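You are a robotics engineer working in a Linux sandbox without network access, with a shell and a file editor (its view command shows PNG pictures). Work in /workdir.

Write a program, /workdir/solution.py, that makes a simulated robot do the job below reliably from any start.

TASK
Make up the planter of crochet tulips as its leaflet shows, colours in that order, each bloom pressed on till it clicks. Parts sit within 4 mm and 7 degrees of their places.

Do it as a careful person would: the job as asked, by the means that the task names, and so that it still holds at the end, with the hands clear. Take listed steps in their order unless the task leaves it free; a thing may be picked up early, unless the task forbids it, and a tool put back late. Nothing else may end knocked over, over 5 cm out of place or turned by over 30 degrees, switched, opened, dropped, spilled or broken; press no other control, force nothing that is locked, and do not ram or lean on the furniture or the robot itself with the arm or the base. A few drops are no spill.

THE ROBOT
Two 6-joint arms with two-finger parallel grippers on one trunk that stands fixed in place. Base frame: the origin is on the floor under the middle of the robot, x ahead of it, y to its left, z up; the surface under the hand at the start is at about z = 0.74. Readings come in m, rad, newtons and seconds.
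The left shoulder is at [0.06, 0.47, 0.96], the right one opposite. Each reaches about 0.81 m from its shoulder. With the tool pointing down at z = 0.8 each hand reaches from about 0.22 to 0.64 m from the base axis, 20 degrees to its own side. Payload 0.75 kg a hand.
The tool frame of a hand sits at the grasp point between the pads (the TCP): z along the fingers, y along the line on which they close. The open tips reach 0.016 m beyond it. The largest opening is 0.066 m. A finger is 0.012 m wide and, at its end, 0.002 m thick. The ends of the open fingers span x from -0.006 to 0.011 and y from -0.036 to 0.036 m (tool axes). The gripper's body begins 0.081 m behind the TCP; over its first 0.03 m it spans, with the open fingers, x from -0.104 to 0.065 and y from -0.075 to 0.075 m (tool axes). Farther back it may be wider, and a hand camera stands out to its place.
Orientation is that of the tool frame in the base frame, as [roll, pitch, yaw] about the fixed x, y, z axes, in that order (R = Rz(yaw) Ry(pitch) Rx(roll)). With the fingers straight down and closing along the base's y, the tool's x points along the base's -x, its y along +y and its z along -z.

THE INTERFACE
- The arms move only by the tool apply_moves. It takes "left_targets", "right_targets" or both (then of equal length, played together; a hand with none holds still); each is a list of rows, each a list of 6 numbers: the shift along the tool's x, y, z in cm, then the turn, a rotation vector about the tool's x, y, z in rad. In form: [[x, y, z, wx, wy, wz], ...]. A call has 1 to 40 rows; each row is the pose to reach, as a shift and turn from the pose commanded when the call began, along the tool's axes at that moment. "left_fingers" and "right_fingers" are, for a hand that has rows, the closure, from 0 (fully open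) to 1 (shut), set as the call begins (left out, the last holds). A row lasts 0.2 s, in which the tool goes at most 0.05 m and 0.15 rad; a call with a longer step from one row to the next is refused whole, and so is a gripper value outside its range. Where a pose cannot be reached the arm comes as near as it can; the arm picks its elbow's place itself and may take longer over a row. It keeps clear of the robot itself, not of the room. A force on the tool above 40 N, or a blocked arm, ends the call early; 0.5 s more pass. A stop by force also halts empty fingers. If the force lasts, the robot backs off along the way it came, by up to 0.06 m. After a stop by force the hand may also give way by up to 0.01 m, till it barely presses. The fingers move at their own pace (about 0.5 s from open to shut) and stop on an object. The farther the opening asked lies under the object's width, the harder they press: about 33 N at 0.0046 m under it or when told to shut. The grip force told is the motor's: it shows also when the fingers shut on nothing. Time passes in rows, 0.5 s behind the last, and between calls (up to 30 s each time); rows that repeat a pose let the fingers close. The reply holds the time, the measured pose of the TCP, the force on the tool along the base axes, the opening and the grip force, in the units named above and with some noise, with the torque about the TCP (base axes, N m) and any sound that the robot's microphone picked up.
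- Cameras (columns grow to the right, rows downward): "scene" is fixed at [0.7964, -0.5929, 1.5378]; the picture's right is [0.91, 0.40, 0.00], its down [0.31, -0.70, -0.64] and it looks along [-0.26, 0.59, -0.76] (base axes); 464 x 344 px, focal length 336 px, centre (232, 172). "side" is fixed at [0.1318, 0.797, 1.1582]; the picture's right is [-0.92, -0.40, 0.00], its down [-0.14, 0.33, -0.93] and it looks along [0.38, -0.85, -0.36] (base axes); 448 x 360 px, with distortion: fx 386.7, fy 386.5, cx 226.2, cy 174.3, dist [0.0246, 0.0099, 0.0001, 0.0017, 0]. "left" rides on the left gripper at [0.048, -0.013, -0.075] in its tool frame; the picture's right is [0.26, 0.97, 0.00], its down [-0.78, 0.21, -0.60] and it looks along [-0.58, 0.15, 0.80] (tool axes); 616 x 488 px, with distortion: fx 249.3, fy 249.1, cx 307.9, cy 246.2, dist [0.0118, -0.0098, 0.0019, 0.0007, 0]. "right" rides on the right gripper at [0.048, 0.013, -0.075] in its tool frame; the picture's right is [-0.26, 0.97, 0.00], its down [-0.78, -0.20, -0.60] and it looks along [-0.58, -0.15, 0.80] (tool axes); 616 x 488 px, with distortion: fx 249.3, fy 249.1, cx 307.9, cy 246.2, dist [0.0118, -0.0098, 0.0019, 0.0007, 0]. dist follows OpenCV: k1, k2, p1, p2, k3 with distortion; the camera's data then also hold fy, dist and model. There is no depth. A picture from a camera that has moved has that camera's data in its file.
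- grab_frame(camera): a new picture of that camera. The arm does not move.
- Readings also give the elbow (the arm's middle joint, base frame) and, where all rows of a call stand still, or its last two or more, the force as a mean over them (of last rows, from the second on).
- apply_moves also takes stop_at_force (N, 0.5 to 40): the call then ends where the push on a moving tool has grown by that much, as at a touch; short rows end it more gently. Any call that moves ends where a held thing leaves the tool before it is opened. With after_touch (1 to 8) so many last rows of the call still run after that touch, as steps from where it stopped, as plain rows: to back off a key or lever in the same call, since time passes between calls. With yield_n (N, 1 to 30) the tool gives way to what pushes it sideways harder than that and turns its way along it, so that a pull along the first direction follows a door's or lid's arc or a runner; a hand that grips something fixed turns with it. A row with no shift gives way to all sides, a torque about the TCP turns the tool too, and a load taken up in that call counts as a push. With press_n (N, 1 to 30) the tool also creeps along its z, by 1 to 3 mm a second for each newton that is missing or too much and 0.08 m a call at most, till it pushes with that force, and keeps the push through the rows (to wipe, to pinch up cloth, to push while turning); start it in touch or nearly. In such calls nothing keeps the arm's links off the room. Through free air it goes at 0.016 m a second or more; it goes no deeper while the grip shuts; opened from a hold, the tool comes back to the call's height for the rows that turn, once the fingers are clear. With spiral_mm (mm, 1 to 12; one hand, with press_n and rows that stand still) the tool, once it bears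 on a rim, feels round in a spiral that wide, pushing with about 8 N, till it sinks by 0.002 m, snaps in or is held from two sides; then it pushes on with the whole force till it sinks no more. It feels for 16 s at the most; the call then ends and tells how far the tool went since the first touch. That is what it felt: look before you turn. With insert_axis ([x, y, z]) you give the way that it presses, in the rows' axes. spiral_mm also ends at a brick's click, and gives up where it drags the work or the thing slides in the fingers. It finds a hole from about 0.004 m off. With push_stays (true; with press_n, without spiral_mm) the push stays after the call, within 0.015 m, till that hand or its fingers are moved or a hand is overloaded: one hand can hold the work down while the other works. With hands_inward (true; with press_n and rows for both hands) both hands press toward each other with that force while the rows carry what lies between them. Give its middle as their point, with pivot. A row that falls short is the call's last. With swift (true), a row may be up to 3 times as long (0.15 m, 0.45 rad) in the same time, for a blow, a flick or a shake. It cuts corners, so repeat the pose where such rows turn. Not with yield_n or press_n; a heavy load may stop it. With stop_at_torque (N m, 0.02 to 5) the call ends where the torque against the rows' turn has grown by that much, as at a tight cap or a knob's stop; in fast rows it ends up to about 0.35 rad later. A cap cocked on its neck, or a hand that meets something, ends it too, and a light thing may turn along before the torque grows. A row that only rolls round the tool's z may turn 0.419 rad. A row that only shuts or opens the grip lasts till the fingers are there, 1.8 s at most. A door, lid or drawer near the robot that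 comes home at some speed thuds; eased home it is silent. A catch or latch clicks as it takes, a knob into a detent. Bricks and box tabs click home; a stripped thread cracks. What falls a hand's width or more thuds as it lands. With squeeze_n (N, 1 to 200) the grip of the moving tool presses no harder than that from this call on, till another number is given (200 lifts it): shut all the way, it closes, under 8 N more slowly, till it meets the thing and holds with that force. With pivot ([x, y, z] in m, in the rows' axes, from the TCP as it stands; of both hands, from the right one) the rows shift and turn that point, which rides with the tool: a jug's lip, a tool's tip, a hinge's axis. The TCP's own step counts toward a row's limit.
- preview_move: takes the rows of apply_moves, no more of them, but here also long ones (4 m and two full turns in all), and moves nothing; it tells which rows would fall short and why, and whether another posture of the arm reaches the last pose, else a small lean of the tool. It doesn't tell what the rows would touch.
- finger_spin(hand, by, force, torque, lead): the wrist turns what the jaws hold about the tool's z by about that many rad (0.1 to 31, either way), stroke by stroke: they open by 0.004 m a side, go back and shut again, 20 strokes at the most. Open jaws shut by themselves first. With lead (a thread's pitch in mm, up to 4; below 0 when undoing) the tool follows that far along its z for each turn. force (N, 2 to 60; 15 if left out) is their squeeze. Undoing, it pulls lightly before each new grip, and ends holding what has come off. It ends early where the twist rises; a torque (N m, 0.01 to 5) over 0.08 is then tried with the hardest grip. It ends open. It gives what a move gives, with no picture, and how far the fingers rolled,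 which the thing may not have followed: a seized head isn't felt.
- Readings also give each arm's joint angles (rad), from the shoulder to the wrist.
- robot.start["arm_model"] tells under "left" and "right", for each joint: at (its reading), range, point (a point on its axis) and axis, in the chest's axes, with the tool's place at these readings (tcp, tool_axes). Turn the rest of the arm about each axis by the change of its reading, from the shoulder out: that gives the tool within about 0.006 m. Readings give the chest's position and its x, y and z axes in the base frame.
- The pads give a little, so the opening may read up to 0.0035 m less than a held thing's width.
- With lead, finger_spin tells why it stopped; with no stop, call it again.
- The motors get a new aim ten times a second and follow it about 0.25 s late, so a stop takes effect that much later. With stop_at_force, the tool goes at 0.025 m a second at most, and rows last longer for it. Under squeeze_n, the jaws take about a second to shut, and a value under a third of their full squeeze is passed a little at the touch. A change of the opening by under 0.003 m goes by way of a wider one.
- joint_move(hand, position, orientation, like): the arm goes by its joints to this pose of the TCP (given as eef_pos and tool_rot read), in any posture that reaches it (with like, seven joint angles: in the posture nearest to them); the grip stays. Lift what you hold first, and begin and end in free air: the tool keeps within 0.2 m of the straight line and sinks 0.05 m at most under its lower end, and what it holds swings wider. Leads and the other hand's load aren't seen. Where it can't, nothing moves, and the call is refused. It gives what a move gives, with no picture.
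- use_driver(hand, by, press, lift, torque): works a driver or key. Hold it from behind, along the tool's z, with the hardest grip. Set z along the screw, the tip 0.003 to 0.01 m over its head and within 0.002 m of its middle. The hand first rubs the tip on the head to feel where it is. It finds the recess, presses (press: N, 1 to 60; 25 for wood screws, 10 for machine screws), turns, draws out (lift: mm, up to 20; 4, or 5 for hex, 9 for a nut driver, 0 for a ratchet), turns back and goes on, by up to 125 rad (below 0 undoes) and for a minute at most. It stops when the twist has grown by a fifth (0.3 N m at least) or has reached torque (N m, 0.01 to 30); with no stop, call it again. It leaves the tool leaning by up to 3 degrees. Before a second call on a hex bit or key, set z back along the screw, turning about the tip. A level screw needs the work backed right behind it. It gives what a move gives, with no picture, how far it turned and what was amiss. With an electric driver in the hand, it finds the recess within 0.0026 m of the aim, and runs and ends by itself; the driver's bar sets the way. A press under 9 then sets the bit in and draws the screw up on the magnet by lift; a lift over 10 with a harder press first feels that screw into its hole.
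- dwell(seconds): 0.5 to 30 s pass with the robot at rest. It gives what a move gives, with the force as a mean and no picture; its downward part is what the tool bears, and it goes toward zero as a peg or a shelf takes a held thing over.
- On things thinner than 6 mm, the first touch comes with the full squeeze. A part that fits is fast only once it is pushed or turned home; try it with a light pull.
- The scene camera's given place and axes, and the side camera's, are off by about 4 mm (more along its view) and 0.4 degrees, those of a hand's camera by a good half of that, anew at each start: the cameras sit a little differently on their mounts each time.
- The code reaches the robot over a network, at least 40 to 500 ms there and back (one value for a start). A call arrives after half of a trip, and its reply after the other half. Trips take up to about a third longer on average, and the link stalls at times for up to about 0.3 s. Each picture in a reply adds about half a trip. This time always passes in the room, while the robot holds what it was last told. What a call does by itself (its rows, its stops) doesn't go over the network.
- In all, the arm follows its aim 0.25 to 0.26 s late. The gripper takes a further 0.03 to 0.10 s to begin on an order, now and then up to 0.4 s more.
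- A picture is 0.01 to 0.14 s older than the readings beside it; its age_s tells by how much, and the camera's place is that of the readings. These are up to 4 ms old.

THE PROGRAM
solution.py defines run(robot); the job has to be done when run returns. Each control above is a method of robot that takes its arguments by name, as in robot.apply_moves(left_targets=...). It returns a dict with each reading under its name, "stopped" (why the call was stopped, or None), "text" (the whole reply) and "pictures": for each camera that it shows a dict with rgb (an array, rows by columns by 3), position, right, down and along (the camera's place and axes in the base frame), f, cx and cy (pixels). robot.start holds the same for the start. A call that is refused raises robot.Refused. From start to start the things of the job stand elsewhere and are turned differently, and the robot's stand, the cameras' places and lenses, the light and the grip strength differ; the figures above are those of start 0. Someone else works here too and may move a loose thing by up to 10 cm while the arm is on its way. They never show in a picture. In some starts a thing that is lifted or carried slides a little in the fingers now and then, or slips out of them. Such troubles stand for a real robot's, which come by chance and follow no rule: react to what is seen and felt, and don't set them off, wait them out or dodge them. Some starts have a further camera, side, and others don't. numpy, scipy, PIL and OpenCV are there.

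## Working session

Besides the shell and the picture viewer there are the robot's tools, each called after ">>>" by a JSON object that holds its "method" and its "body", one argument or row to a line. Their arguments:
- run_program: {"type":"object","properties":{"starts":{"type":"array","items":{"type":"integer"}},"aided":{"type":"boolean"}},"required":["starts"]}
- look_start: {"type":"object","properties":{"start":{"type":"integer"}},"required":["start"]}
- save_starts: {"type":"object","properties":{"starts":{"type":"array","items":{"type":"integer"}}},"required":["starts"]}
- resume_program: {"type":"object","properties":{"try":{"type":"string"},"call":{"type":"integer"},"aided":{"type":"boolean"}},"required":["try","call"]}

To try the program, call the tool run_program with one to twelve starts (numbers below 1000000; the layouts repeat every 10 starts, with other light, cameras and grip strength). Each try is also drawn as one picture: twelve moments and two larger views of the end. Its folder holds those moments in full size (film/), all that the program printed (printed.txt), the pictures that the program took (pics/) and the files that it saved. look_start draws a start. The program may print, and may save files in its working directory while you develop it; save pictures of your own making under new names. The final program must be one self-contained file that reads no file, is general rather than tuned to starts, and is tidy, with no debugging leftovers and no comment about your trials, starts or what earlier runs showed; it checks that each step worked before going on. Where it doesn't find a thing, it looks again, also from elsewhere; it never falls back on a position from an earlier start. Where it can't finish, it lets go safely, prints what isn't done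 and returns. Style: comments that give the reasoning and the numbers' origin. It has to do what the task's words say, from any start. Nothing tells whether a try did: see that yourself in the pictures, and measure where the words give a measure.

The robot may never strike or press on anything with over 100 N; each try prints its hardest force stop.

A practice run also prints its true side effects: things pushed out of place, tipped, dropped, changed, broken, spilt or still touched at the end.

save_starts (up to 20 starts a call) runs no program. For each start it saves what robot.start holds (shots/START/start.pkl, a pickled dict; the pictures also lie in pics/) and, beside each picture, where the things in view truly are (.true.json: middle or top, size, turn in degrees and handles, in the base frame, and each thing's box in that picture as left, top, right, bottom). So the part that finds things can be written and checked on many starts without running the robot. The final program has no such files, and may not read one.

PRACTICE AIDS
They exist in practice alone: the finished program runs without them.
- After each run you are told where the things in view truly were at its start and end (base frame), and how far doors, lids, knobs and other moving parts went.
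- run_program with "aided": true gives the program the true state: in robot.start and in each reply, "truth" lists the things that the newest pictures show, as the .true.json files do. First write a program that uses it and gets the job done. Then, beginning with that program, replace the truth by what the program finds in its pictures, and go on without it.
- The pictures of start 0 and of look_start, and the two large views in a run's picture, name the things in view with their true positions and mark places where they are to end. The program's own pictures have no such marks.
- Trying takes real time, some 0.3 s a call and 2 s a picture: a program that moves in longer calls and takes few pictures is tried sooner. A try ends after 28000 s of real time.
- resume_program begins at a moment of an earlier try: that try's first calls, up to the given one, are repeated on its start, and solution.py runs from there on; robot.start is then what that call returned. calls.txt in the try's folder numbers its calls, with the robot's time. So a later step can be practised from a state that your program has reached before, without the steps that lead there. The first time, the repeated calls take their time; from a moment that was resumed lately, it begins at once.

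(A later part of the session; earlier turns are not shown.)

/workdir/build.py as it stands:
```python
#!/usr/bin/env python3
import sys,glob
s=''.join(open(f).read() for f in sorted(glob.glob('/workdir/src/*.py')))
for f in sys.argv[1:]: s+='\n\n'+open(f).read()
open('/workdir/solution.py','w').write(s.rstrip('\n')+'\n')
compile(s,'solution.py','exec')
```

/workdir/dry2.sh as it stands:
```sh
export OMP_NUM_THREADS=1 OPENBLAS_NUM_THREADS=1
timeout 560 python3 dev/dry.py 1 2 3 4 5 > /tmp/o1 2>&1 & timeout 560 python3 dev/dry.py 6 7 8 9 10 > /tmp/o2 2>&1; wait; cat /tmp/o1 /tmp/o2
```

```bash
cd /workdir && cat src/70_handling.py
```

```text
# ----------------------------------------------------------------------------
# Handling: taking a part, setting it down, fitting it, dragging the planter
# ----------------------------------------------------------------------------

# The task allows 4 mm and 7 degrees; the rest is left for the error of measuring.
PLACE_LIMIT, TURN_LIMIT = 3 * MM, 5 * DEG
# A tulip stands on its stem's flat tip, 3.5 mm wide, and rights itself if its bloom is
# this near to plumb. From farther out it slowly sinks to the side of its hole, by 6 mm.
LEAN_LIMIT = 2.2 * MM
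LIGHT_SQUEEZE = 3  # N; a firmer grip would make the stem a lever that drags the pad along


def misfit(kind, pose, seat):
    """How far a part is off its seat, as a share of what is allowed."""
    turned = length(rotvec_of(kind.like(pose, seat).R @ seat.R.T))
    return max(length(pose.p - seat.p) / PLACE_LIMIT, turned / TURN_LIMIT)


# The pad has 1.5 mm of play all round, less than the arm's scatter at its ends. So it is
# tipped: its lowest corner dips in with room to spare and is drawn into the planter's
# corner, and from there the walls guide it. Each row has that corner's place (mm inward
# along and across, and over the rim), then the pad's pitch and roll (degrees).
TIPPING = np.array([(6, 4.5, 8, 2.5, 9), (6, 4.5, -5.5, 2.5, 9), (-2.5, -2, -5.5, 2.5, 9),
                    (-2.5, -2, -6, 2.5, 0), (-2, 0, -12, 2.5, 0), (-2, 0, -14, 0, 0), (0, 0, -17, 0, 0)])
PAD_CORNERS = np.array(block((-145, 145), (-29, 29), (0,))) * MM


def tipping(corner):
    """The pad's poses over its seat as it is tipped in with this corner first."""
    end, side = np.sign(corner[:2])
    R = about(1, end * TIPPING[:, 3] * DEG) @ about(0, -side * TIPPING[:, 4] * DEG)
    return Pose(corner + TIPPING[:, :3] * [-end, -side, 1] * MM + PAD_KIND.depth * UP - apply(R, corner), R)


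class Worker(Bench):
    def measure(self, part, views, shift_mm=4):
        """Place a part more exactly. If the views don't confirm it, it is lost."""
        guess = self.guess(part, shift_mm)
        fit_widely([guess], views, 2 * shift_mm * MM)
        if guess.agreement < SEEN_WELL:
            (self.planter if part.fitted else part).lost = True
            raise Trouble(f"the {part.kind.name} is not where it was")
        if part.fitted:  # its place on the pad is known better than one picture tells
            middle = part.kind.shape.middle
            self.update(self.pad, self.pad.pose.shifted(guess.pose.place(middle) - part.pose.place(middle)))
        else:
            self.update(part, guess.pose)

    def fit_over_pad(self, guesses, views, reach):
        """Fit guesses together with the pad, so that their way to its holes is known well.

        The pad slides by a mm or two at a touch, but scraps of its outline between the leaves can't tell that.
        """
        pad = replace(self.guess(self.pad, 1.2), firm=True)
        fit_widely(guesses + [pad], views, reach)
        if pad.agreement > 0.6 and pad.shown > 120 * MM:
            self.update(self.pad, pad.pose)

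    def held_guess(self, arm):
        """A guess that a part sits in the fingers as it did."""
        tool, part = arm.tool, arm.held
        pose, across = tool @ arm.grip, tool.R[:, 1]
        ahead = unit(np.cross(across, pose.R[:, 2] if abs(across @ pose.R[:, 2]) < 0.9 else tool.R[:, 2]))
        frame = Pose(tool.place(PINCH), np.c_[ahead, across, np.cross(ahead, across)])
        return Guess(part.kind.shape, pose, spread((2.5, 1.2, 2.5), part.kind.sway), frame, *self.around(part))

    def measure_grip(self, arm, views):
        guess = self.held_guess(arm)
        (fit_widely if len(views) > 1 else fit)([guess], views, 6 * MM)  # one picture is matched by wrong poses too
        if guess.agreement > SEEN_WELL:
            arm.grip = arm.tool.inverse() @ guess.pose

    def grasp(self, part, move):
        """Shut a hand on a part, after a last look at it."""
        arm, kind, hold = move.arm, part.kind, move.hold
        self.park(arm.other)
        if not arm.aim_known:
            self.park(arm)
        self.go(arm, arm.chain.solve(backed_off(move.source @ hold.tool, move.away)), hold.opening(move.spare))
        self.measure(part, [self.look(arm)])
        source = kind.like(part.pose, move.source)
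        tool = source @ hold.tool
        try:
            arm.straight(backed_off(tool, np.multiply(move.away, 0.35)))
            arm.straight(tool, stride=0.005)
            if arm.settle(tool.place(PINCH), PINCH, 1 * MM) > 3 * MM:
                raise Trouble(f"something keeps the hand from the {kind.name}")
            if height(tool, arm.opening) < 3 * MM:  # a thin part is caught below its middle only by tips that touch the table
                arm.lower(PINCH, tool.place(PINCH) - 2 * MM * UP, 1.5, 3 * MM)
            grip = arm.tool.inverse() @ source
            arm.fingers(0, hold.squeeze)
            hold = replace(hold, width=max(arm.opening, 2.5 * MM)) if hold.rough else hold
            if abs(arm.opening - hold.width) > min(3 * MM, hold.width / 2):
                raise Trouble(f"the hand missed the {kind.name}")
        except Trouble:
            arm.fingers(hold.opening(move.spare))
            arm.straight(backed_off(arm.tool, move.away))
            self.measure(part, [self.look(arm)])
            part.misses += 1
            part.lost |= part.misses % 3 == 0 and not part.fitted  # it may lie otherwise than it seems to
            raise
        # The jaws draw the part to their middle.
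        arm.held, arm.hold, arm.misses = part, hold, 0
        arm.grip = grip.shifted([0, -grip.place(hold.tool.place(PINCH))[1], 0])

    def take(self, part, move):
        arm = move.arm
        self.grasp(part, move)
        arm.straight(arm.tool.shifted(UP * part.kind.lift), stride=0.006)
        self.measure_grip(arm, [self.look(arm)])

    def let_go(self, arm):
        """Open the hand and draw it back. One that has lost its part stays shut, so as not to push it over."""
        if arm.held:
            arm.release()
            arm.fingers(arm.opening + LOOSE)
        arm.straight(backed_off(arm.tool, WITHDRAWAL), stride=0.006)

    def set_down(self, arm, target):
        self.go(arm, arm.chain.solve(target.shifted(UP * SETTING_RISE) @ arm.grip.inverse()))
        self.measure_grip(arm, [self.look(arm)])
        arm.straight(target.shifted(UP * 4 * MM) @ arm.grip.inverse(), stride=0.005, relax=False)
        arm.lower(arm.grip.p, target.p, 2, 3 * MM)
        part = arm.held
        self.let_go(arm)
        part.pose = target
        self.measure(part, [self.look(arm)])

    def drag(self, move, path):
        """Slide the planter, which is too heavy to lift, through these poses."""
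        arm = move.arm
        self.grasp(self.planter, move)
        try:
            now = arm.tool
            arm.follow(arm.chain.solve(path @ path[0].inverse() @ now), stride=0.006, learn=False)
        finally:
            self.let_go(arm)
        self.measure(self.planter, [self.look(arm), self.watch(arm.other, self.planter.pose.place(
            PAD_KIND.tips + 46 * MM * UP), [], 0.25, [self.planter])], 6)

    def sight(self, arm, slot, way):
        """Measure the held part and what is to take it in the same pictures, from two sides or more.

        The other arm looks on from where it is clear of the tool poses in way.
        """
        kind, host = slot.kind, slot.below.part
        mouth = slot.pose.place(kind.tips + UP * slot.depth)
        # Eyelets are flat and show best from above, while a stem's pin is hidden from there by the held part.
        shown, steepness = {STEM_KIND: (10, 22), PLANTER_KIND: (46, 25), PAD_KIND: (0, 42)}[host.kind]
        rises = [-shown * MM, kind.gap, kind.gap + min(0.7 * kind.shape.middle[2], 30 * MM)]
        points = np.vstack([mouth + UP * rise for rise in rises])
        nearest = 0.11 + 0.8 * length(kind.tips).max()
        eyes, views, postures = [arm.chain.camera(arm.q).p], [], arm.chain.solve(stacked(way))
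        for attempt in range(3):
            views.append(self.watch(arm.other, points, eyes, nearest, [host, self.planter], postures, steepness * DEG))
            eyes.append(views[-1].pose.p)
            if not attempt:
                views.append(self.look(arm))
            held = self.held_guess(arm)
            if host.kind is STEM_KIND:
                below = self.planted_guess(host, 0.5)
                self.fit_over_pad([held, below], views, 5 * MM)
            else:
                below = replace(self.guess(host, 2.5), shape=EYELETS if host is self.pad else PLANTER)
                fit_widely([held, below], views, 5 * MM)
            doubt = max(np.hypot(held.doubt(tip), below.doubt(host.pose.local(point)))
                        for tip, point in zip(kind.tips, mouth))
            # The pad hides the planter from its own hand's camera, so it takes a third picture.
            if min(held.agreement, below.agreement) > SEEN_WELL and doubt < 2 * kind.aim and len(views) > 1 + (kind is PAD_KIND):
                break
        if below.agreement < SEEN_WELL:
            self.planter.lost = True
            raise Trouble(f"the place for the {kind.name} is not where it was")
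        self.update(host, below.pose)
        if held.agreement < SEEN_WELL:
            arm.misses += 2
            raise Trouble(f"the {kind.name} can't be made out in the fingers")
        arm.grip = arm.tool.inverse() @ held.pose

    def fit_in(self, move, slot):
        """Put the held part in its slot and let go of it there, unless the move is spoilt on the way."""
        arm, part, kind, target = move.arm, move.arm.held, slot.kind, move.target

        def tool(rise):
            return kind.like(slot.pose, target) @ standing(0, 0, z=rise) @ arm.grip.inverse()

        self.go(arm, arm.chain.solve(tool(slot.hover)))
        for _ in range(3):
            self.sight(arm, slot, [tool(slot.hover), tool(kind.drop), backed_off(tool(kind.drop), WITHDRAWAL)])
            if move.spoilt:
                return
            if misfit(kind, arm.tool @ arm.grip, slot.pose.shifted(UP * slot.hover)) < 2:
                break
            arm.straight(tool(slot.hover), stride=0.004)
        seat = kind.like(slot.pose, target)
        self.link.pressing = slot if kind.clicks else None
        try:
            aside = (self.tip_in if kind is PAD_KIND else self.drop_in)(arm, slot, seat)
            slot.tries += 1
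            self.push_home(arm, slot, aside)
        except Trouble as trouble:
            print(f"While fitting the {kind.name}: {trouble}.")
        rise = (arm.tool @ arm.grip).p[2] - seat.p[2]
        # A peg that is well in is left there: pulled out, it could jam and lift what takes it.
        well_in = rise < max(slot.depth / 2, slot.depth - (17 if kind is PAD_KIND else 12) * MM)
        if arm.held and not (slot.clicked or well_in):
            arm.misses, part.misses = arm.misses + 1, part.misses + 1
            arm.straight(arm.tool.shifted(UP * (slot.hover - rise)), stride=0.005, learn=False)
            raise Trouble(f"the {kind.name} did not go in")
        self.leave(arm, slot, part)

    def drop_in(self, arm, slot, seat):
        """Bring the held part's tip into its opening from straight above. Returns how far aside it was aimed."""
        kind = slot.kind
        # After two misses the measuring is likely to be biased, so the aim goes round the measured place.
        aside = turn(UP * 2.4 * slot.tries) @ [2 * kind.aim, 0, 0] * (slot.tries > 1)
        arm.come_down_to(seat.shifted(aside + UP * (slot.depth + 3 * MM)) @ arm.grip.inverse(), arm.grip.p, kind.aim)
        arm.slide(-6 * MM * UP, 2 * MM)
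        return aside

    def tip_in(self, arm, slot, seat):
        """Bring the pad into the planter's mouth, by another corner at each try. It ends in the middle."""
        space, ways = self.space(arm), []
        for corner in PAD_CORNERS:
            tools = seat @ tipping(corner) @ arm.grip.inverse()
            q = arm.chain.solve(tools)
            cost = (arm.chain.strain(q) + tightness(space.room(q, arm.opening))).max() + 3 * np.ptp(q, axis=0).max()
            ways += [(cost, corner, tools)] * bool(np.isfinite(cost))
        if not ways:
            return self.drop_in(arm, slot, seat)
        _, corner, tools = sorted(ways, key=lambda way: way[0])[arm.held.misses % len(ways)]
        for k in range(len(TIPPING)):
            arm.straight(tools[k], stride=0.003 if k else 0.008, relax=False, learn=not k)
            if k < 2:  # nothing is touched yet
                arm.settle(tools[k].place(arm.grip.place(corner)), arm.grip.place(corner), 1 * MM, tries=3)
        return 0.0

    def push_home(self, arm, slot, aside=0.0):
        """Push the held part down till it clicks, if it is a bloom, or else goes no deeper."""
        kind = slot.kind
        for _ in range(3):  # a part may slide up in the fingers, and then has to go deeper
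            if not slot.clicked:
                arm.lower(arm.grip.p, slot.pose.p + aside + UP * kind.drop, kind.force, max(slot.depth / 8, 3 * MM),
                          lambda: slot.clicked)
            if slot.clicked:
                return self.set_plumb(arm, slot)
            expected = arm.tool @ arm.grip
            self.measure_grip(arm, [self.look(arm), self.look(arm.other)])
            if (arm.tool @ arm.grip).p[2] - expected.p[2] < 1.5 * MM:
                return

    def set_plumb(self, arm, slot):
        """Bring a bloom straight over its hole, held so lightly that it turns in the fingers as its stem asks."""
        middle = slot.kind.shape.middle
        arm.fingers(0, LIGHT_SQUEEZE)
        for attempt in range(4):
            guess = self.held_guess(arm)
            self.fit_over_pad([guess], [self.look(arm), self.look(arm.other)], 4 * MM)
            if guess.agreement > SEEN_WELL:
                arm.grip = arm.tool.inverse() @ guess.pose
            at = (arm.tool @ arm.grip).place(middle)
            goal = np.r_[slot.plumb.p[:2] + slot.bias, at[2]]
            if length(goal - at) < LEAN_LIMIT / 2 or arm.settle(goal, arm.grip.place(middle), 0.6 * MM, tries=4) > 2 * MM:
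                return

    def leave(self, arm, slot, part):
        """Let go of a part in its slot, and see that it stays as it should."""
        held, seat = arm.held, slot.pose
        self.let_go(arm)
        pose = part.pose.shifted(-UP * part.kind.drop) if held else Pose(seat.p, part.pose.R)  # it may have fallen in
        part.pose = leftward(pose) if part is self.pad else part.kind.like(pose, seat)
        slot.part, part.fitted, part.lost = part, True, False
        views = [self.look(arm), self.look(arm.other)]
        doubt = self.check(slot, views)
        while doubt > (LEAN_LIMIT / 2 if part.kind.clicks else 2 * PLACE_LIMIT) and len(views) < 4:
            views.append(self.watch(arm.other, part.skin[::20], [view.pose.p for view in views], 0.15, [part]))
            doubt = self.check(slot, views)
        if np.isinf(doubt) and not slot.clicked:
            slot.part, part.fitted, part.lost = None, False, True
            raise Trouble(f"the {part.kind.name} has not stayed in its place")
        self.park(arm.other)
        if part is self.pad and not slot.done:  # it is best put in anew
            slot.part, part.fitted, part.misses = None, False, part.misses + 1
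            raise Trouble("the pad does not lie flat")

    def check(self, slot, views):
        """Measure the part in a slot and note whether it sits well. Returns the measure's error, inf if it wasn't seen."""
        part, middle = slot.part, slot.kind.shape.middle
        if part is self.pad:  # it may have stuck on its way down
            guess = replace(self.guess(part, 3), spread=spread((3, 3, 6), (2.5, 2.5, 1.2)))
            fit_widely([guess], views, 6 * MM)
        else:
            guess = self.planted_guess(part, 3)
            self.fit_over_pad([guess], views, 6 * MM)
        if guess.agreement < SEEN_WELL:
            return np.inf
        part.pose = part.kind.like(guess.pose, part.pose)
        seat = Pose(np.r_[part.pose.p[:2], slot.plumb.p[2]], slot.plumb.R)  # what takes it holds it sideways
        slot.done = misfit(part.kind, part.pose, seat) < 1
        if slot.done and part.kind is STEM_KIND:  # the hole's floor tells its height better than its small top does
            part.pose = part.pose.shifted(seat.p - part.pose.p)
        if part.kind.clicks:  # the click tells its height, and the stem its tilt
            slot.done = slot.clicked and length(slot.lean) < LEAN_LIMIT
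        return guess.doubt(middle)

    def adjust(self, slot, move):
        """Take hold of a part that is in its slot, but askew or too high, and put it right."""
        arm, kind = move.arm, slot.kind
        self.link.pressing = slot if kind.clicks else None
        self.grasp(slot.part, move)
        try:
            own, way_out = self.look(arm), arm.chain.solve(stacked([arm.tool, backed_off(arm.tool, WITHDRAWAL)]))
            self.measure_grip(arm, [own, self.watch(arm.other, slot.part.skin[::20], [own.pose.p], 0.15, [], way_out)])
            if not slot.clicked:  # lifted a little, it turns without dragging the pad along
                pose = arm.tool @ arm.grip
                goal = Pose(pose.p + 2 * MM * UP, kind.like(slot.pose, pose).R)
                arm.straight(goal @ arm.grip.inverse(), stride=0.003, relax=False)
            self.push_home(arm, slot)
        except Trouble as trouble:
            print(f"While adjusting the {kind.name}: {trouble}.")
        self.leave(arm, slot, slot.part)
```

```bash
cd /workdir && cat src/80_job.py
```

```text
# ----------------------------------------------------------------------------
# Deciding which part goes where next
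# ----------------------------------------------------------------------------

CORRIDOR = 45 * MM  # beside the dragged planter, for the hand on its wall
SPINE = np.outer(np.linspace(-130, 130, 9), [1, 0, 0]) * MM  # the planter lies within PLANTER_RADIUS of these
PLANTER_RADIUS = 43 * MM


def drag_paths(start, sites, bend, count=13):
    """Poses on the ways from start to sites. The larger bend is, the later they go sideways."""
    share = np.linspace(0, 1, count)
    shift, turned = sites.p - start.p, wrap(yaw_of(sites) - yaw_of(start), np.pi)
    return standing(start.p[0] + np.multiply.outer(shift[..., 0], share),
                    start.p[1] + np.multiply.outer(shift[..., 1], share ** bend),
                    yaw_of(start) + np.multiply.outer(turned, share))


def swept(part, paths):
    """Whether the planter, dragged along each of these paths, would come too close to a part."""
    gaps = level_gaps(part.skin, paths.place(SPINE)).min(-1)
    return gaps.min(-1) < np.minimum(PLANTER_RADIUS + CORRIDOR, gaps[..., 0] - 4 * MM)


class Planner(Worker):
    def __init__(self, robot):
        super().__init__(robot)
        self.root = Slot(PLANTER_KIND, part=self.planter)
        self.steps = []  # the leaflet's steps, each a list of slots
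        self.decided = False  # whether the planter's site is chosen
        self.path = None  # along which the planter is still to be dragged
        self.random = np.random.default_rng(0)  # a plan that fails is tried with other resting places next time

    def lay_out(self, colours):
        """The leaflet's steps: pad, stems, leaves, blooms in these colours from the left, toadstool."""
        pad = Slot(PAD_KIND, self.root)
        stems = [Slot(STEM_KIND, pad, (*hole[:2], rise)) for hole, rise in zip(HOLES, STEM_RISES)]
        self.steps = [[pad], stems, [Slot(LEAVES_KIND, stem, (0, 0, -stem.offset[2])) for stem in stems],
                      [Slot(BLOOM_KINDS[colour], stem) for colour, stem in zip(colours, stems)],
                      [Slot(TOADSTOOL_KIND, pad, (*HOLES[5, :2], 0))]]

    @property
    def slots(self):
        return [slot for step in self.steps for slot in step]

    @property
    def site(self):
        """Where the planter is to be filled, with its first hole on the robot's left."""
        if self.pad.fitted:
            return self.pad.pose @ standing(0, 0, z=-PAD_KIND.seat)
        return leftward(self.path[-1] if self.path else self.planter.pose)

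    def loose(self, kind=None):
        return [part for part in self.placed([self.planter, self.rack])
                if not part.fitted and kind in (None, part.kind)]

    def movable(self):
        """The loose parts that can stand about on the table."""
        return [part for part in self.loose() if part.kind is not STEM_KIND]

    def finished(self, site):
        """Points on the planter with all its flowers."""
        return np.vstack([slot.planned(site).place(slot.kind.shape.skin) for slot in [self.root] + self.slots[:-1]])

    def spaces(self, without=(), extra=()):
        """Each arm's space, with the other arm parked."""
        return [self.space(arm, without, [arm.other.parked], extra) for arm in self.arms]

    def bare_spaces(self, *extra):
        """The same, as if the rack were the only part on the table."""
        return self.spaces([part for part in self.parts if part is not self.rack], extra)

    def picking_costs(self, parts, planter):
        """How hard it is to take each part with these points for the planter, and no loose part in the way."""
        spaces = self.bare_spaces(planter)
        return np.array([min(Stop(space, part.kind, part.pose[None], part.holds).cheapest() for space in spaces)
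                         for part in parts])

    def choose_site(self):
        """Find the place for the planter at which the job is easiest, and the way there.

        Where it stands, an arm seldom reaches both a part and that part's hole.
        """
        start, parts = self.planter.pose, self.movable()
        x, y, turned = np.mgrid[0.3:0.62:0.02, -0.16:0.2:0.02, -45:46:15].reshape(3, -1)
        turned = np.r_[0, turned] * DEG
        sites = leftward(standing(np.r_[start.p[0], x], np.r_[start.p[1], y], yaw_of(start) + turned))
        fixed = np.vstack([self.clutter.skin, self.rack.skin])
        rest = np.array([part.kind.resting_cost for part in parts])
        bends, costs, before = (1, 3, 8), [], self.picking_costs(parts, self.planter.skin)
        for bend in bends:
            paths = drag_paths(start, sites, bend)
            gaps = level_gaps(fixed, paths.place(SPINE)).min(-1) - PLANTER_RADIUS
            free = gaps.min(1) > np.minimum(15 * MM, gaps[:, 0] - 2 * MM)
            cost = np.where(free, 0.1 * bend + 2 * np.clip(1 - gaps[:, -1] / (50 * MM), 0, 1), np.inf)
            for part, price in zip(parts, np.where(np.isfinite(before), rest, 30)):
                cost[free] += price * swept(part, paths[free])
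            costs.append(cost)
        cost = np.min(costs, axis=0) + 8 * length(sites.p - start.p) + 4 * np.abs(turned)
        cost[1:] += 2  # for dragging it at all
        free = np.flatnonzero(np.isfinite(cost))
        for slot in self.slots:
            cost[free] += self.fitting_cost(slot, sites[free])

        def path_to(site):
            return drag_paths(start, sites[site], bends[np.argmin(costs, axis=0)[site]]) if site else None

        # The costs that ask for the room round the hand are slow to work out, so only the best sites get them.
        least, known = self.picking_costs(parts, np.zeros((0, 3))).clip(max=30), set()
        while cost.argmin() not in known:
            best = cost.argmin()
            known.add(best)
            if len(known) > 25:
                cost[np.setdiff1d(free, list(known))] = np.inf
            early = np.minimum(before, self.picking_costs(parts, sites[best].place(PLANTER.skin))) + rest
            cost[best] += (np.minimum(self.picking_costs(parts, self.finished(sites[best])), early).clip(max=30) - least).sum()
            cost[best] += self.closing_cost(sites[best])
            if best:
                cost[best] += min(first_move(*self.drag_stops(path_to(best)[[0, -1]], self.bare_spaces())).cost, 10)
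        self.path, self.decided = path_to(cost.argmin()), True

    def fitting_cost(self, slot, sites):
        """The arms' strain in filling a slot with the planter at each site, with a rest on the way if need be."""
        kind, costs = slot.kind, []
        holds = [hold for hold in kind.holds if hold.fits and hold.tilt == 45 and (kind is PAD_KIND or hold.dislike < 0.3)]
        dislike = np.array([hold.dislike for hold in holds])
        for space in self.spaces():
            goal = Stop(space, kind, slot.planned(sites), holds, slot.hover).strain + dislike
            if kind is TOADSTOOL_KIND:  # the flowers beside it leave room only for a hand that points toward them
                goal = goal[:, np.r_[-5:6]]
            starts = Stop(space, kind, stacked([part.pose for part in self.parts if part.kind is kind]), holds).strain.min(1)
            costs.append((goal.min(1) + np.minimum(starts.min(0), kind.resting_cost)).min(1))
        # Both arms must get near: one to hold the part and one to watch.
        farther = np.max([length(slot.planned(sites).p - arm.chain.shoulder) for arm in self.arms], axis=0)
        return np.minimum(np.min(costs, axis=0), 30) + 10 * np.maximum(farther - 0.8, 0)

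    def closing_cost(self, site):
        """How hard it is to get the toadstool in beside the flowers. To change hands, it has to be laid down."""
        slot, kind = self.slots[-1], TOADSTOOL_KIND
        spaces = self.bare_spaces(self.finished(site))
        starts, goals = ([Stop(space, kind, pose[None], kind.holds, rise) for space in spaces]
                         for pose, rise in ((self.loose(kind)[0].pose, None), (slot.planned(site), slot.hover)))
        return min(first_move(starts, goals).cost, kind.resting_cost + min(goal.cheapest() for goal in goals), 30)

    def in_the_way(self):
        """The parts that the planter would run into, or that its flowers would put out of reach."""
        parts = [part for part in self.movable() if part is not self.pad]
        now, later = (self.picking_costs(parts, skin) for skin in (self.planter.skin, self.finished(self.site)))
        shut_in = [part for part, cost, then in zip(parts, now, later) if cost + part.kind.resting_cost < then]
        return [part for part in self.movable() if part in shut_in or self.path and swept(part, self.path)]

    def drag_stops(self, path, spaces):
        """For each arm, the ways to take the planter at a path's start, and to leave it at its other poses."""
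        starts, ends = ([Stop(space, PLANTER_KIND, poses, PLANTER_KIND.holds, rise) for space in spaces]
                        for poses, rise in ((path[:1], None), (path[1:], 0)))
        for stop in starts + ends:
            stop.cost[:, 1] = np.inf  # it can't be turned end for end
        return starts, ends

    def plan_drag(self):
        """The move that takes the planter farthest along its path, and that stretch of the path."""
        start, holds, spaces = self.planter.pose, PLANTER_KIND.holds, self.spaces([self.planter])
        path = self.path[min(length(self.path.p - start.p).argmin(), len(self.path.p) - 3):]
        share = np.linspace(0, 1, len(path.p))
        # The way begins where the planter truly is, and joins the planned one at its end.
        first = PLANTER_KIND.like(start, path[0])
        path = standing(*(path.p + np.outer(1 - share, first.p - path[0].p)).T[:2],
                        yaw_of(path) + (1 - share) * wrap(yaw_of(first) - yaw_of(path[0])))
        starts, ends = self.drag_stops(path, spaces)
        while True:
            move = first_move(starts, ends, goal_cost=6 * (1 - share[1:]) + 2 * (share[1:] < 1))
            if not move.arm:
                raise Trouble("no hand can drag the planter")
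            stretch, side = path[:length(path.p - move.target.p).argmin() + 1], self.arms.index(move.arm)
            q = move.arm.chain.solve(stretch @ move.hold.tool)
            free = (spaces[side].room(q, move.hold.width) > 5 * MM) & np.isfinite(move.arm.chain.strain(q))
            if free.all():
                return move, stretch
            ends[side].cost[max(free.argmin() - 1, 0):, :, holds.index(move.hold)] = np.inf

    def resting_places(self, part, rests=None):
        """Free places on the table for a part, in one of these rests, and what speaks against each."""
        kind, random = part.kind, self.random
        upright = part.pose.R[2, 2] > 0.9
        # A toadstool stands only on its point, and a stem not at all; all else is best left standing.
        rests = rests or (kind.rests[1:2] if kind in (TOADSTOOL_KIND, STEM_KIND) else kind.rests[:1 if upright else 2])
        count = 700 if kind.round and all(rest.R[2, 2] > 0.9 for rest in rests) else 2500  # more where its yaw matters
        x, y, yaw = random.uniform((0.2, -0.42, 0), (0.66, 0.6, 2 * np.pi), (int(2.4 * count), 3)).T
        places = standing(x, y, yaw) @ stacked(rests)[random.integers(len(rests), size=len(x))]
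        things = [self.clutter.skin] + [other.skin for other in self.placed([part])]
        for other in self.loose():  # the hand comes to a far part low over the table
            way = min((arm.chain.shoulder - other.pose.p for arm in self.arms), key=length) * [1, 1, 0]
            if other is not part and length(way) > 0.55:
                things.append(other.pose.p + np.outer(np.linspace(0, length(way) - 0.55, 20), unit(way)))
        skin = kind.shape.skin
        footprints = places.place(np.vstack([skin[random.choice(len(skin), 60)], kind.shape.corners[::7]]))
        gaps = level_gaps(np.vstack(things), footprints).min(1)
        if self.path:
            spines = self.path.place(SPINE).reshape(-1, 3)
            gaps = np.minimum(gaps, level_gaps(spines, footprints, 0.2).min(1) - PLANTER_RADIUS - CORRIDOR)
        free = gaps > 12 * MM
        cost = kind.resting_cost + 2 * np.clip(1 - gaps / (60 * MM), 0, 1) ** 2 + 2 * length(places.p - part.pose.p)
        best = np.flatnonzero(free)[np.argsort(cost[free])][:count]
        return places[best], cost[best]

    def plan(self, parts, slot):
        """The best first move toward filling a slot with one of these parts, and that part."""
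        for rests in (False, True):
            move, part = min([(self.plan_part(part, slot, rests), part) for part in parts], key=lambda pair: pair[0].cost)
            if move.cost < 2 * slot.kind.resting_cost:
                break
        return move, part

    def plan_aside(self, parts):
        """The best move that takes one of these parts to a place where it can wait, and that part."""
        moves = [(self.plan_part(part, self.open_slots(part.kind)[0], True, early=True), part) for part in parts]
        return min(moves, key=lambda pair: pair[0].cost)

    def plan_part(self, part, slot, rests, early=False):
        """The first move toward a slot, with rests on the table if allowed.

        A part that is moved early must rest, and at a place where it can be had when its turn has come.
        """
        kind = part.kind
        # What has failed is not just tried again: after misses, chance has a say in the choice of the hold.
        holds = [replace(hold, dislike=hold.dislike + self.random.uniform(0, min(part.misses, 3))) for hold in part.holds]
        now = later = self.spaces([part])
        if early:
            planter = self.site.place(PLANTER.skin) if part is self.pad else self.finished(self.site)
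            later = self.spaces([part, self.planter, self.pad], [planter])
        holder = next((arm for arm in self.arms if arm.held is part), None)
        if holder:
            holds.append(replace(holder.hold, tool=holder.grip.inverse(), dislike=0))
        seat = (slot.planned(self.site) if early else slot.pose).shifted(UP * kind.drop)
        starts = [Stop(space, kind, part.pose[None], holds) for space in now]
        goals = [Stop(space, kind, seat[None], holds, slot.hover - kind.drop) for space in now]
        for start, goal in zip(starts, goals):
            goal.cost[..., [not hold.fits for hold in holds]] = np.inf
            if early:
                goal.checked = set(np.ndindex(goal.cost.shape))
            if holder:
                start.cost[:], start.checked = np.inf, {(0, 0, len(holds) - 1)}
                start.cost[0, 0, -1] = 0 if start.arm is holder else np.inf
        places, cost = self.resting_places(part) if rests else (None, [])
        if not len(cost):
            return Move() if early else first_move(starts, goals)
        puts = [Stop(space, kind, places, holds, SETTING_RISE) for space in now]
        picks = [Stop(space, kind, places, holds) for space in later]
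        for pick in picks:
            pick.cost[..., len(holds) - bool(holder):] = np.inf
        return first_move(starts, goals, 0.0, puts, picks, cost, direct=not early)

    def plan_rough(self, part):
        """The move that gets hold of a part somehow, so that it can be laid down at a better place."""
        holds = rough_holds(part)
        starts = [Stop(space, part.kind, part.pose[None], holds) for space in self.spaces([part]) if holds]
        return first_move(starts, starts) if holds else Move()

    def plan_adjusting(self, slot):
        """The move that takes a slot's part as it sits and leaves it as it should sit, in the little room that there is."""
        part, holds = slot.part, [hold for hold in slot.kind.holds if hold.fits]
        poses = stacked([part.pose, part.kind.like(slot.plumb, part.pose)])
        stops = [Stop(space, part.kind, poses, holds, rise=0) for space in self.spaces([part])]
        while True:
            costs = np.array([stop.cost.sum(0) for stop in stops]) + [hold.dislike for hold in holds]
            side, turned, hold = np.unravel_index(costs.argmin(), costs.shape)
            stop, ways = stops[side], [(place, turned, hold) for place in range(2)]
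            if np.isinf(costs.min()):
                return Move()
            if stop.checked.issuperset(ways):
                return Move(costs.min(), stop.arm, holds[hold], stop.places[0, turned], away=stop.away, spare=stop.spare)
            for way in ways:
                stop.check(way)

    def open_slots(self, kind):
        """A kind's empty slots, in an order that keeps the filled ones out of the hand's way."""
        slots = [slot for slot in self.slots if slot.kind is kind and not slot.part]
        shoulder, site = self.arms[int(self.rack.pose.p[1] < 0)].chain.shoulder, self.site
        if kind is LEAVES_KIND:  # the far row first, since the hand comes from across
            ahead = site.R[:, 1] * np.sign(site.R[:, 1] @ (site.p - shoulder))
            return sorted(slots, key=lambda slot: -round(ahead @ (slot.planned(site).p - site.p) / (8 * MM)))
        return sorted(slots, key=lambda slot: -length(slot.planned(site).p - shoulder))
```

```bash
cd /workdir && cat src/85_run.py
```

```text
# ----------------------------------------------------------------------------
# The job
# ----------------------------------------------------------------------------

MOST_MOVES, MOST_TROUBLES = 120, 30  # the job takes 17 moves, and as many again for rests and checks


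class Job(Planner):
    def __init__(self, robot):
        super().__init__(robot)
        self.inspected = None  # the step before which all earlier work has been looked over
        self.made_room = set()  # pairs of a part and the one for which it has been moved aside

    def carry_out(self, move, part, slot=None):
        if not move.arm:
            raise Trouble(f"there is no way to move the {part.kind.name}")
        if move.arm.held is not part:
            self.take(part, move)
        if move.spoilt:
            return
        if move.last:
            self.fit_in(move, slot)
        else:
            self.set_down(move.arm, move.target)

    def prepare(self):
        """Make one move toward having the planter at its site and room around it. Returns whether one was needed."""
        in_the_way = self.in_the_way()
        if in_the_way:
            move, part = self.plan_aside(in_the_way)
            if move.arm or self.path and any(swept(part, self.path) for part in in_the_way):
                self.carry_out(move, part)
                return True
        if self.path and misfit(PLANTER_KIND, self.planter.pose, self.path[-1]) < 5:
            self.path = None
        if self.path:
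            self.drag(*self.plan_drag())
        return bool(self.path)

    def fill(self, step):
        """Make one move toward filling a step's slots."""
        kinds = dict.fromkeys(slot.kind for slot in step if not slot.part)
        for slot in [slot for kind in kinds for slot in self.open_slots(kind)]:
            move, part = self.plan(self.loose(slot.kind), slot)
            if move.arm:
                return self.carry_out(move, part, slot)
        # Other parts stand too close to these, or they lie awkwardly.
        wanted = [part for kind in kinds for part in self.loose(kind)]
        places = np.array([part.pose.p for part in wanted])
        gaps = {part: level_gaps(part.skin, places, 0.15).min() for part in self.movable() if part not in wanted}
        for neighbour in sorted(gaps, key=gaps.get):
            if gaps[neighbour] >= 0.15 or (neighbour, wanted[0]) in self.made_room:
                continue
            self.made_room.add((neighbour, wanted[0]))
            move = self.plan_aside([neighbour])[0]
            if move.arm:
                return self.carry_out(move, neighbour)
        for part in wanted:
            move = self.plan_rough(part)
            if move.arm:
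                return self.take(part, move)
        for part in wanted:
            part.lost = True  # it may lie otherwise than it seemed to
        raise Trouble(f"there is no way to fit the {part.kind.name}")

    def go_on_with(self, arm, step):
        """Move the part that a hand still holds. One that keeps missing is set down, to be taken anew."""
        part = arm.held
        self.park(arm.other)
        slots = [slot for slot in self.open_slots(part.kind) if slot in step and not self.path]
        for slot in slots + [None] if arm.misses < 4 else [None] + slots:
            move = (self.plan([part], slot) if slot else self.plan_aside([part]))[0]
            if move.arm:
                return self.carry_out(move, part, slot)
        self.put_away(arm)

    def correct(self, slot):
        """Adjust a part that seems to sit badly, if a second look agrees."""
        slot.corrections += 1
        self.inspect([slot])
        if not slot.done:
            if slot.clicked:  # where a tulip sinks to tells on which side of its foot it was let go
                slot.bias = 0.7 * slot.bias - 0.8 * MM * unit(slot.lean)
            move, self.inspected = self.plan_adjusting(slot), None
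            if move.arm:
                self.adjust(slot, move)

    def advance(self):
        """Make the next move. Returns whether anything was left to do."""
        step = next((step for step in self.steps if not all(slot.settled for slot in step)), [])
        holder = next((arm for arm in self.arms if arm.held), None)
        askew = next((slot for slot in step if slot.part and not slot.settled), None)
        if holder:
            self.go_on_with(holder, step)
        elif askew:
            self.correct(askew)
        elif step != self.inspected:  # parts may have been brushed or have sunk aside; a stem sits well if its bloom does
            self.inspected = step
            self.inspect([slot for later in self.steps[2:] for slot in later if slot.part])
        elif not step:
            return False
        elif self.pad.fitted or not self.prepare():
            self.fill(step)
        return True

    def inspect(self, slots):
        """Measure the parts in these slots anew, from two sides and from so far that the pad shows too."""
        views, spots = [], []
        for slot in slots:
            spot = np.r_[slot.plumb.p[:2], self.pad.pose.place(HOLES[0])[2]]
            if all(length(spot - other) > 70 * MM for other in spots):  # a picture takes in the next holes too
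                spots.append(spot)
                arm, eyes = min(self.arms, key=lambda arm: length(arm.chain.shoulder - spot)), []
                self.park(arm.other)
                for _ in range(2):
                    views.append(self.watch(arm, spot + np.outer([0, 60, 120], UP) * MM, eyes, 0.2, self.parts))
                    eyes.append(views[-1].pose.p)
        for slot in slots:
            self.check(slot, views)

    def begin(self):
        """Calibrate, find the kit and read the leaflet."""
        colours = read_leaflet(self.survey()) or read_leaflet(self.tour((0.04, 0, -0.02)))
        if not colours:
            raise Hopeless("the leaflet can't be read")
        print("The leaflet shows, from the left:", ", ".join(colours))
        self.lay_out(colours)

    def work(self):
        troubles = 0
        for _ in range(MOST_MOVES):
            try:
                self.decided &= not self.planter.lost
                if self.planter.lost or not any(arm.held for arm in self.arms):
                    self.search()
                if not self.decided and not self.pad.fitted:
                    self.choose_site()
                if not self.advance():
                    return
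            except Trouble as trouble:
                print(f"Trouble: {trouble}.")
                troubles += 1
                if troubles > MOST_TROUBLES:
                    break
                for arm in sorted(self.arms, key=lambda arm: arm.held is not None):
                    self.retreat(arm)
        raise Hopeless("too much went wrong")

    def put_away(self, arm):
        """Put a held part down on the nearest free spot, just as it hangs in the fingers."""
        part, pose = arm.held, arm.tool @ arm.grip
        rest = Pose(-(part.kind.shape.corners @ pose.R[2]).min() * UP, pose.R)
        stop = Stop(self.space(arm), part.kind, self.resting_places(part, [rest])[0],
                    [Hold(arm.grip.inverse(), arm.hold.width)], SETTING_RISE)
        self.set_down(arm, stop.places[stop.best()[:2]])

    def finish(self):
        """Leave the hands empty and clear of everything."""
        for arm in self.arms:
            with contextlib.suppress(Trouble):
                if arm.held:
                    self.put_away(arm)
            with contextlib.suppress(Trouble):
                if arm.held:
                    self.let_go(arm)
            self.retreat(arm)


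def run(robot):
    job = Job(robot)
    try:
        job.begin()
        job.work()
    except (Hopeless, Trouble) as reason:
        print(f"Giving up: {reason}.")
    finally:
        job.finish()
    undone = [slot.kind.name for slot in job.slots if not slot.done] if job.slots else ["all parts"]
    print("Not fitted as they should be: " + ", ".join(undone) if undone else "The planter is made up.")
```

```bash
cd /workdir && ./build.py dev/h.py dev/j.py dev/few.py && cat dev/few.py && cat dev/j.py | head -150 && sh dry2.sh 2>&1 | cut -c1-200 | tail -30
```

```text
MOST_TROUBLES=6
# ---- full job with logging ----
import traceback
def _err(part):
    """truth of the nearest thing of that kind against the belief"""
    key={'planter':'planter','pad':'pad','leaf pair':'leaf'}.get(part.kind.name,part.kind.name.split()[-1])
    c=part.kind.shape.corners; p=part.pose.place((c.min(0)+c.max(0))/2)
    T=[t for t in DEV.truth if key in t['name']]
    if not T: return ''
    t=min(T,key=lambda t:length(np.array(t['centre'])-p)); return f"truth {t['centre']} d{(np.array(t['centre'])-p)/MM} yaw{t['yaw']} tilt{t['tilt']} z{t['foot_top_z']}"
class Dev(Job):
    def dev_state(s): return dict(colours=[x.kind.name.split()[0] for x in s.steps[3]] if s.steps else None,slots=[(s.parts.index(x.part) if x.part else None,x.done) for x in s.slots],path=P2(s.path),decided=s.decided,inspected=s.steps.index(s.inspected) if s.inspected else None,
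        holds=[a.held and (P2(a.hold.tool),a.hold.width,a.hold.fits,a.hold.squeeze) for a in s.arms])
    def dev_restore(s,d):
        s.lay_out(d['colours']); s.path=d['path'] and Pose(*d['path']); s.decided=d['decided']; s.inspected=None if d.get('inspected') is None else s.steps[d['inspected']]
        for x,(k,done) in zip(s.slots,d['slots']): x.part=None if k is None else s.parts[k]; x.done=done; x.clicked=x.kind.clicks and k is not None
        for a,h in zip(s.arms,d['holds']): a.hold=h and Hold(Pose(*h[0]),h[1],0,*h[2:])
    def advance(s): checkpoint(s); dump_views(); return super().advance()
    def choose_site(s):
        super().choose_site(); log('SITE',s.site.p*100,yaw_of(s.site)/DEG,bool(s.path))
    def carry_out(s,m,part,slot=None):
        if m.arm:
            t=m.target@m.hold.tool
            log('MOVE',part.kind.name,m.arm.side,'%.1f'%m.cost,'from',part.pose.p[:2]*100,('slot %d'%s.slots.index(slot)) if m.last else 'rest',m.target.p[:2]*100,'h%d t%d'%(np.arctan2(t.R[1,2],t.R[0,2])/DEG,m.hold.tilt),'at',m.hold.tool.place(PINCH)/MM)
        super().carry_out(m,part,slot)
        if m.arm.held: log('MOVE spoilt',rotvec_of(m.hold.tool.R@m.arm.grip.R)/DEG)
    def plan_rough(s,part):
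        m=super().plan_rough(part)
        if m.arm: t=m.source@m.hold.tool; log('MOVE rough',part.kind.name,m.arm.side,'%.1f d%.1f w%.0f'%(m.cost,m.hold.dislike,m.hold.width/MM),'from',part.pose.p*100,'h%d t%d'%(np.arctan2(t.R[1,2],t.R[0,2])/DEG,np.arccos(-t.R[2,2])/DEG),'at',m.hold.tool.place(PINCH)/MM)
        return m
    def drag(s,m,path): log('MOVE drag',m.arm.side,path.p[-1]*100); super().drag(m,path); log('  dragged',s.planter.pose.p*100,yaw_of(s.planter.pose)/DEG,_err(s.planter))
    def adjust(s,slot,m):
        t=m.source@m.hold.tool; log('MOVE adjust',s.slots.index(slot),slot.kind.name,m.arm.side,'%.1f'%m.cost,'h%d t%d'%(np.arctan2(t.R[1,2],t.R[0,2])/DEG,m.hold.tilt)); DEV.adj=getattr(DEV,'adj',0)+1
        if DEV.adj>globals().get('MOST_ADJ',16): raise Hopeless('dev: adjusts')
        super().adjust(slot,m)
    def check(s,slot,views):
        r=super().check(slot,views); p=slot.part
        seat=slot.plumb
        m=p.kind.shape.middle*UP*p.kind.clicks
        log('  CHECK',s.slots.index(slot),p.kind.name,'%.1f'%(r/MM),slot.done,(p.pose.place(m)-seat.place(m))/MM,rotvec_of(p.kind.like(p.pose,seat).R@seat.R.T)/DEG,_err(p)); return r
    def tip_in(s,arm,slot,seat):
        st=arm.straight
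        def t(*a,**k):
            st(*a,**k); g=a[0]@arm.grip; h=arm.tool@arm.grip; log('  tip',(h.p-g.p)/MM@seat.R,rotvec_of(h.R@g.R.T)/DEG@seat.R,DEV.last.get(arm.side+'_contact_force'))
        arm.straight=t
        try: return super().tip_in(arm,slot,seat)
        finally: del arm.straight
    def set_plumb(s,arm,slot):
        m=slot.kind.shape.middle*UP; b=((arm.tool@arm.grip).place(m)-slot.plumb.place(m))/MM
        super().set_plumb(arm,slot); log('  plumb',b,'->',((arm.tool@arm.grip).place(m)-slot.plumb.place(m))/MM)
    def push_home(s,arm,slot,*a):
        log('  entry',((arm.tool@arm.grip).p-slot.pose.p)/MM)
        try: super().push_home(arm,slot,*a)
        finally: log('  pushed',((arm.tool@arm.grip).p-slot.pose.p)/MM,'F',DEV.last.get(arm.side+'_contact_force'))
_settle=Arm.settle
def _s(self,goal,point,*a,**k):
    r=_settle(self,goal,point,*a,**k)
    if r>1.5*MM: log('  settle miss',(goal-self.tool.place(point))/MM,'F',DEV.last.get(self.side+'_contact_force'))
    return r
Arm.settle=_s
_print=print
def print(*a,**k):
    if k.get('file'): return _print(*a,**k)
    _print(*a); log('PRINT',*a)
_lower=Arm.lower
def _l(self,point,bottom,force,step,done=lambda:False):
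    T=[]
    def d():
        F=DEV.last.get(self.side+'_contact_force'); T.append('%.1f/%s'%((self.tool.place(point)-bottom)[2]/MM,F and '%.0f'%F[2])); return done()
    try: _lower(self,point,bottom,force,step,d)
    finally:
        if force>2: log('  lower',*T)
Arm.lower=_l
def find_ck(robot):
    t=robot.start['time_s']
    if t<1: return None
    best=None
    for f in sorted(glob.glob('/workdir/runs/*/log.txt')):
        for l in open(f):
            if 'CHECKPOINT' in l and abs(float(l.split()[1][:-2])-t)<0.6:
                c=os.path.basename(os.path.dirname(f))+'/ck%s.pkl'%l.split()[3]
                d=pickle.load(open('/workdir/runs/'+c,'rb')); s=d['state']
                e=sum(np.abs(Chain(d['start'],side).read(robot.start,side)-a['aim']).max() for side,a in zip(('left','right'),s['arms']))
                if best is None or e<best[0]: best=e,c
    log('RESUME',best); return best[1]
def run(robot):
    CK=find_ck(robot)
    job=begin(robot,Dev,CK)
    try:
        try:
            if not CK: job.begin()
            job.work(); print('END done=%d/17'%sum(x.done for x in job.slots))
        except (Hopeless,Trouble) as reason: print('Giving up:',reason)
        job.finish()
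    except Exception: log(traceback.format_exc()); raise
    finally: dump_views()
_cdt=Arm.come_down_to
def _c(self,pose,point,tol):
    T=[]; f=self.follow
    def g(*a,**k):
        f(*a,**k); T.append('%s F%s'%((pose.place(point)-self.tool.place(point))/MM,np.round(DEV.last.get(self.side+'_contact_force'))))
    self.follow=g
    try: _cdt(self,pose,point,tol)
    except Trouble: log('  comedown',*T); raise
    finally: del self.follow
Arm.come_down_to=_c
1 site [52,6,100] 26s pa>[28,10]:L3.0 DRAG:L0.9@19[52,6,100] pa:L1.2 (27,87) (34,117) st:L0.1 (21,102) st:L0.4 (21,102) st:L0.4 (21,102) st:L0.0 (21,102) st:L0.5 (21,117) le:L1.9 (26,72) le:L2.0 (26,5
2 site [42,7,-167] 28s re>[37,36]:L4.5 DRAG:L0.0@0[42,7,-167] pa:R1.5 (27,93) (27,63) st:L0.5 (26,102) st:L0.0 (26,71) st:L0.4 (26,86) st:L0.4 (21,101) st:L0.0 (21,101) le:L2.5 (21,116) le:L2.4 (17,11
3 site [42,4,72] 51s wh>[53,-19]:R2.8 pa>[28,38]:L3.3 to>[63,56]:L5.6 DRAG:L0.1@0[42,4,72] pa:L1.2 (27,97) (43,127) st:L0.0 (21,98) st:L0.4 (21,98) st:L0.4 (21,98) st:L0.5 (21,113) st:L0.0 (21,98) le>
4 site [34,12,95] 72s pi>[52,-16]:R2.9 ye>[45,45]:L3.4 pa>[28,-26]:R3.4 to>[26,41]:L5.3 DRAG:L0.1@0[34,12,95] pa:R1.2 (27,88) (34,118) st:L0.0 (21,103) st:L0.4 (26,106) st:L0.4 (26,106) st:L0.0 (26,10
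5 site [52,-1,73] 6s pa>[65,-39]:R3.5 DRAG:R0.8@-19[52,-1,73] pa:R1.2 (27,94) (34,64) st:L0.4 (21,100) st:L0.5 (26,85) st:L0.4 (21,100) st:L0.5 (26,84) st:L0.0 (26,84) le:L2.3 (26,100) le:L2.1 (21,115
6 site [54,-1,52] 45s pa>[37,-41]:R3.4 DRAG:R0.6@-20[54,-1,52] pa:R1.8 (27,88) (34,118) st:L0.2 (21,104) st:L0.8 (26,74) st:L0.5 (21,104) st:L0.5 (21,119) st:L0.1 (21,104) le:L2.0 (21,104) le:L2.1 (21
7 site [38,0,60] 29s ye>[32,-32]:R2.8 pa>[29,13]:L3.9 DRAG:R0.6@0[38,0,60] pa:L1.2 (27,98) (34,128) st:L0.0 (26,82) st:L0.4 (26,97) st:L0.4 (26,97) st:L0.5 (26,112) st:L0.0 (26,97) le:L3.8 (21,112) le
8 site [36,4,66] 104s ye>[33,-30]:R2.9 pi>[26,-28]:R3.2 pa>[62,48]:L3.5 DRAG:R0.3@0[36,4,66] pa:L1.2 (27,89) (43,119) st:L0.0 (21,105) st:L0.4 (26,105) st:L0.4 (21,120) st:L0.5 (26,105) st:L0.0 (21,10
9 site [34,6,74] 89s pi>[27,-22]:R3.0 pa>[29,46]:L3.3 DRAG:L0.0@0[34,6,74] pa:L1.2 (34,96) (34,126) st:L0.0 (21,97) st:L0.4 (21,112) st:L0.4 (26,112) st:L0.0 (26,112) st:L0.5 (21,112) le:L1.8 (21,143)
10 site [44,-1,71] 31s ye>[42,-31]:R2.8 pa>[26,9]:R3.3 DRAG:R0.5@-20[44,-1,71] pa:R1.2 (27,91) (27,61) st:L0.0 (21,101) st:L0.4 (21,101) st:L0.4 (21,101) st:L0.5 (26,101) st:L0.0 (21,101) le:L2.4 (21,
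```

```bash
cd /workdir && ./build.py dev/h.py dev/j.py dev/few.py && tail -3 solution.py && grep -c . /tmp/o1 /tmp/o2 && awk '{print $NF}' /tmp/o1 /tmp/o2 | tr '\n' ' '
```

```text
MOST_TROUBLES=6
/tmp/o1:5
/tmp/o2:5
70s 69s 127s 129s 51s 74s 87s 168s 142s 63s 
```

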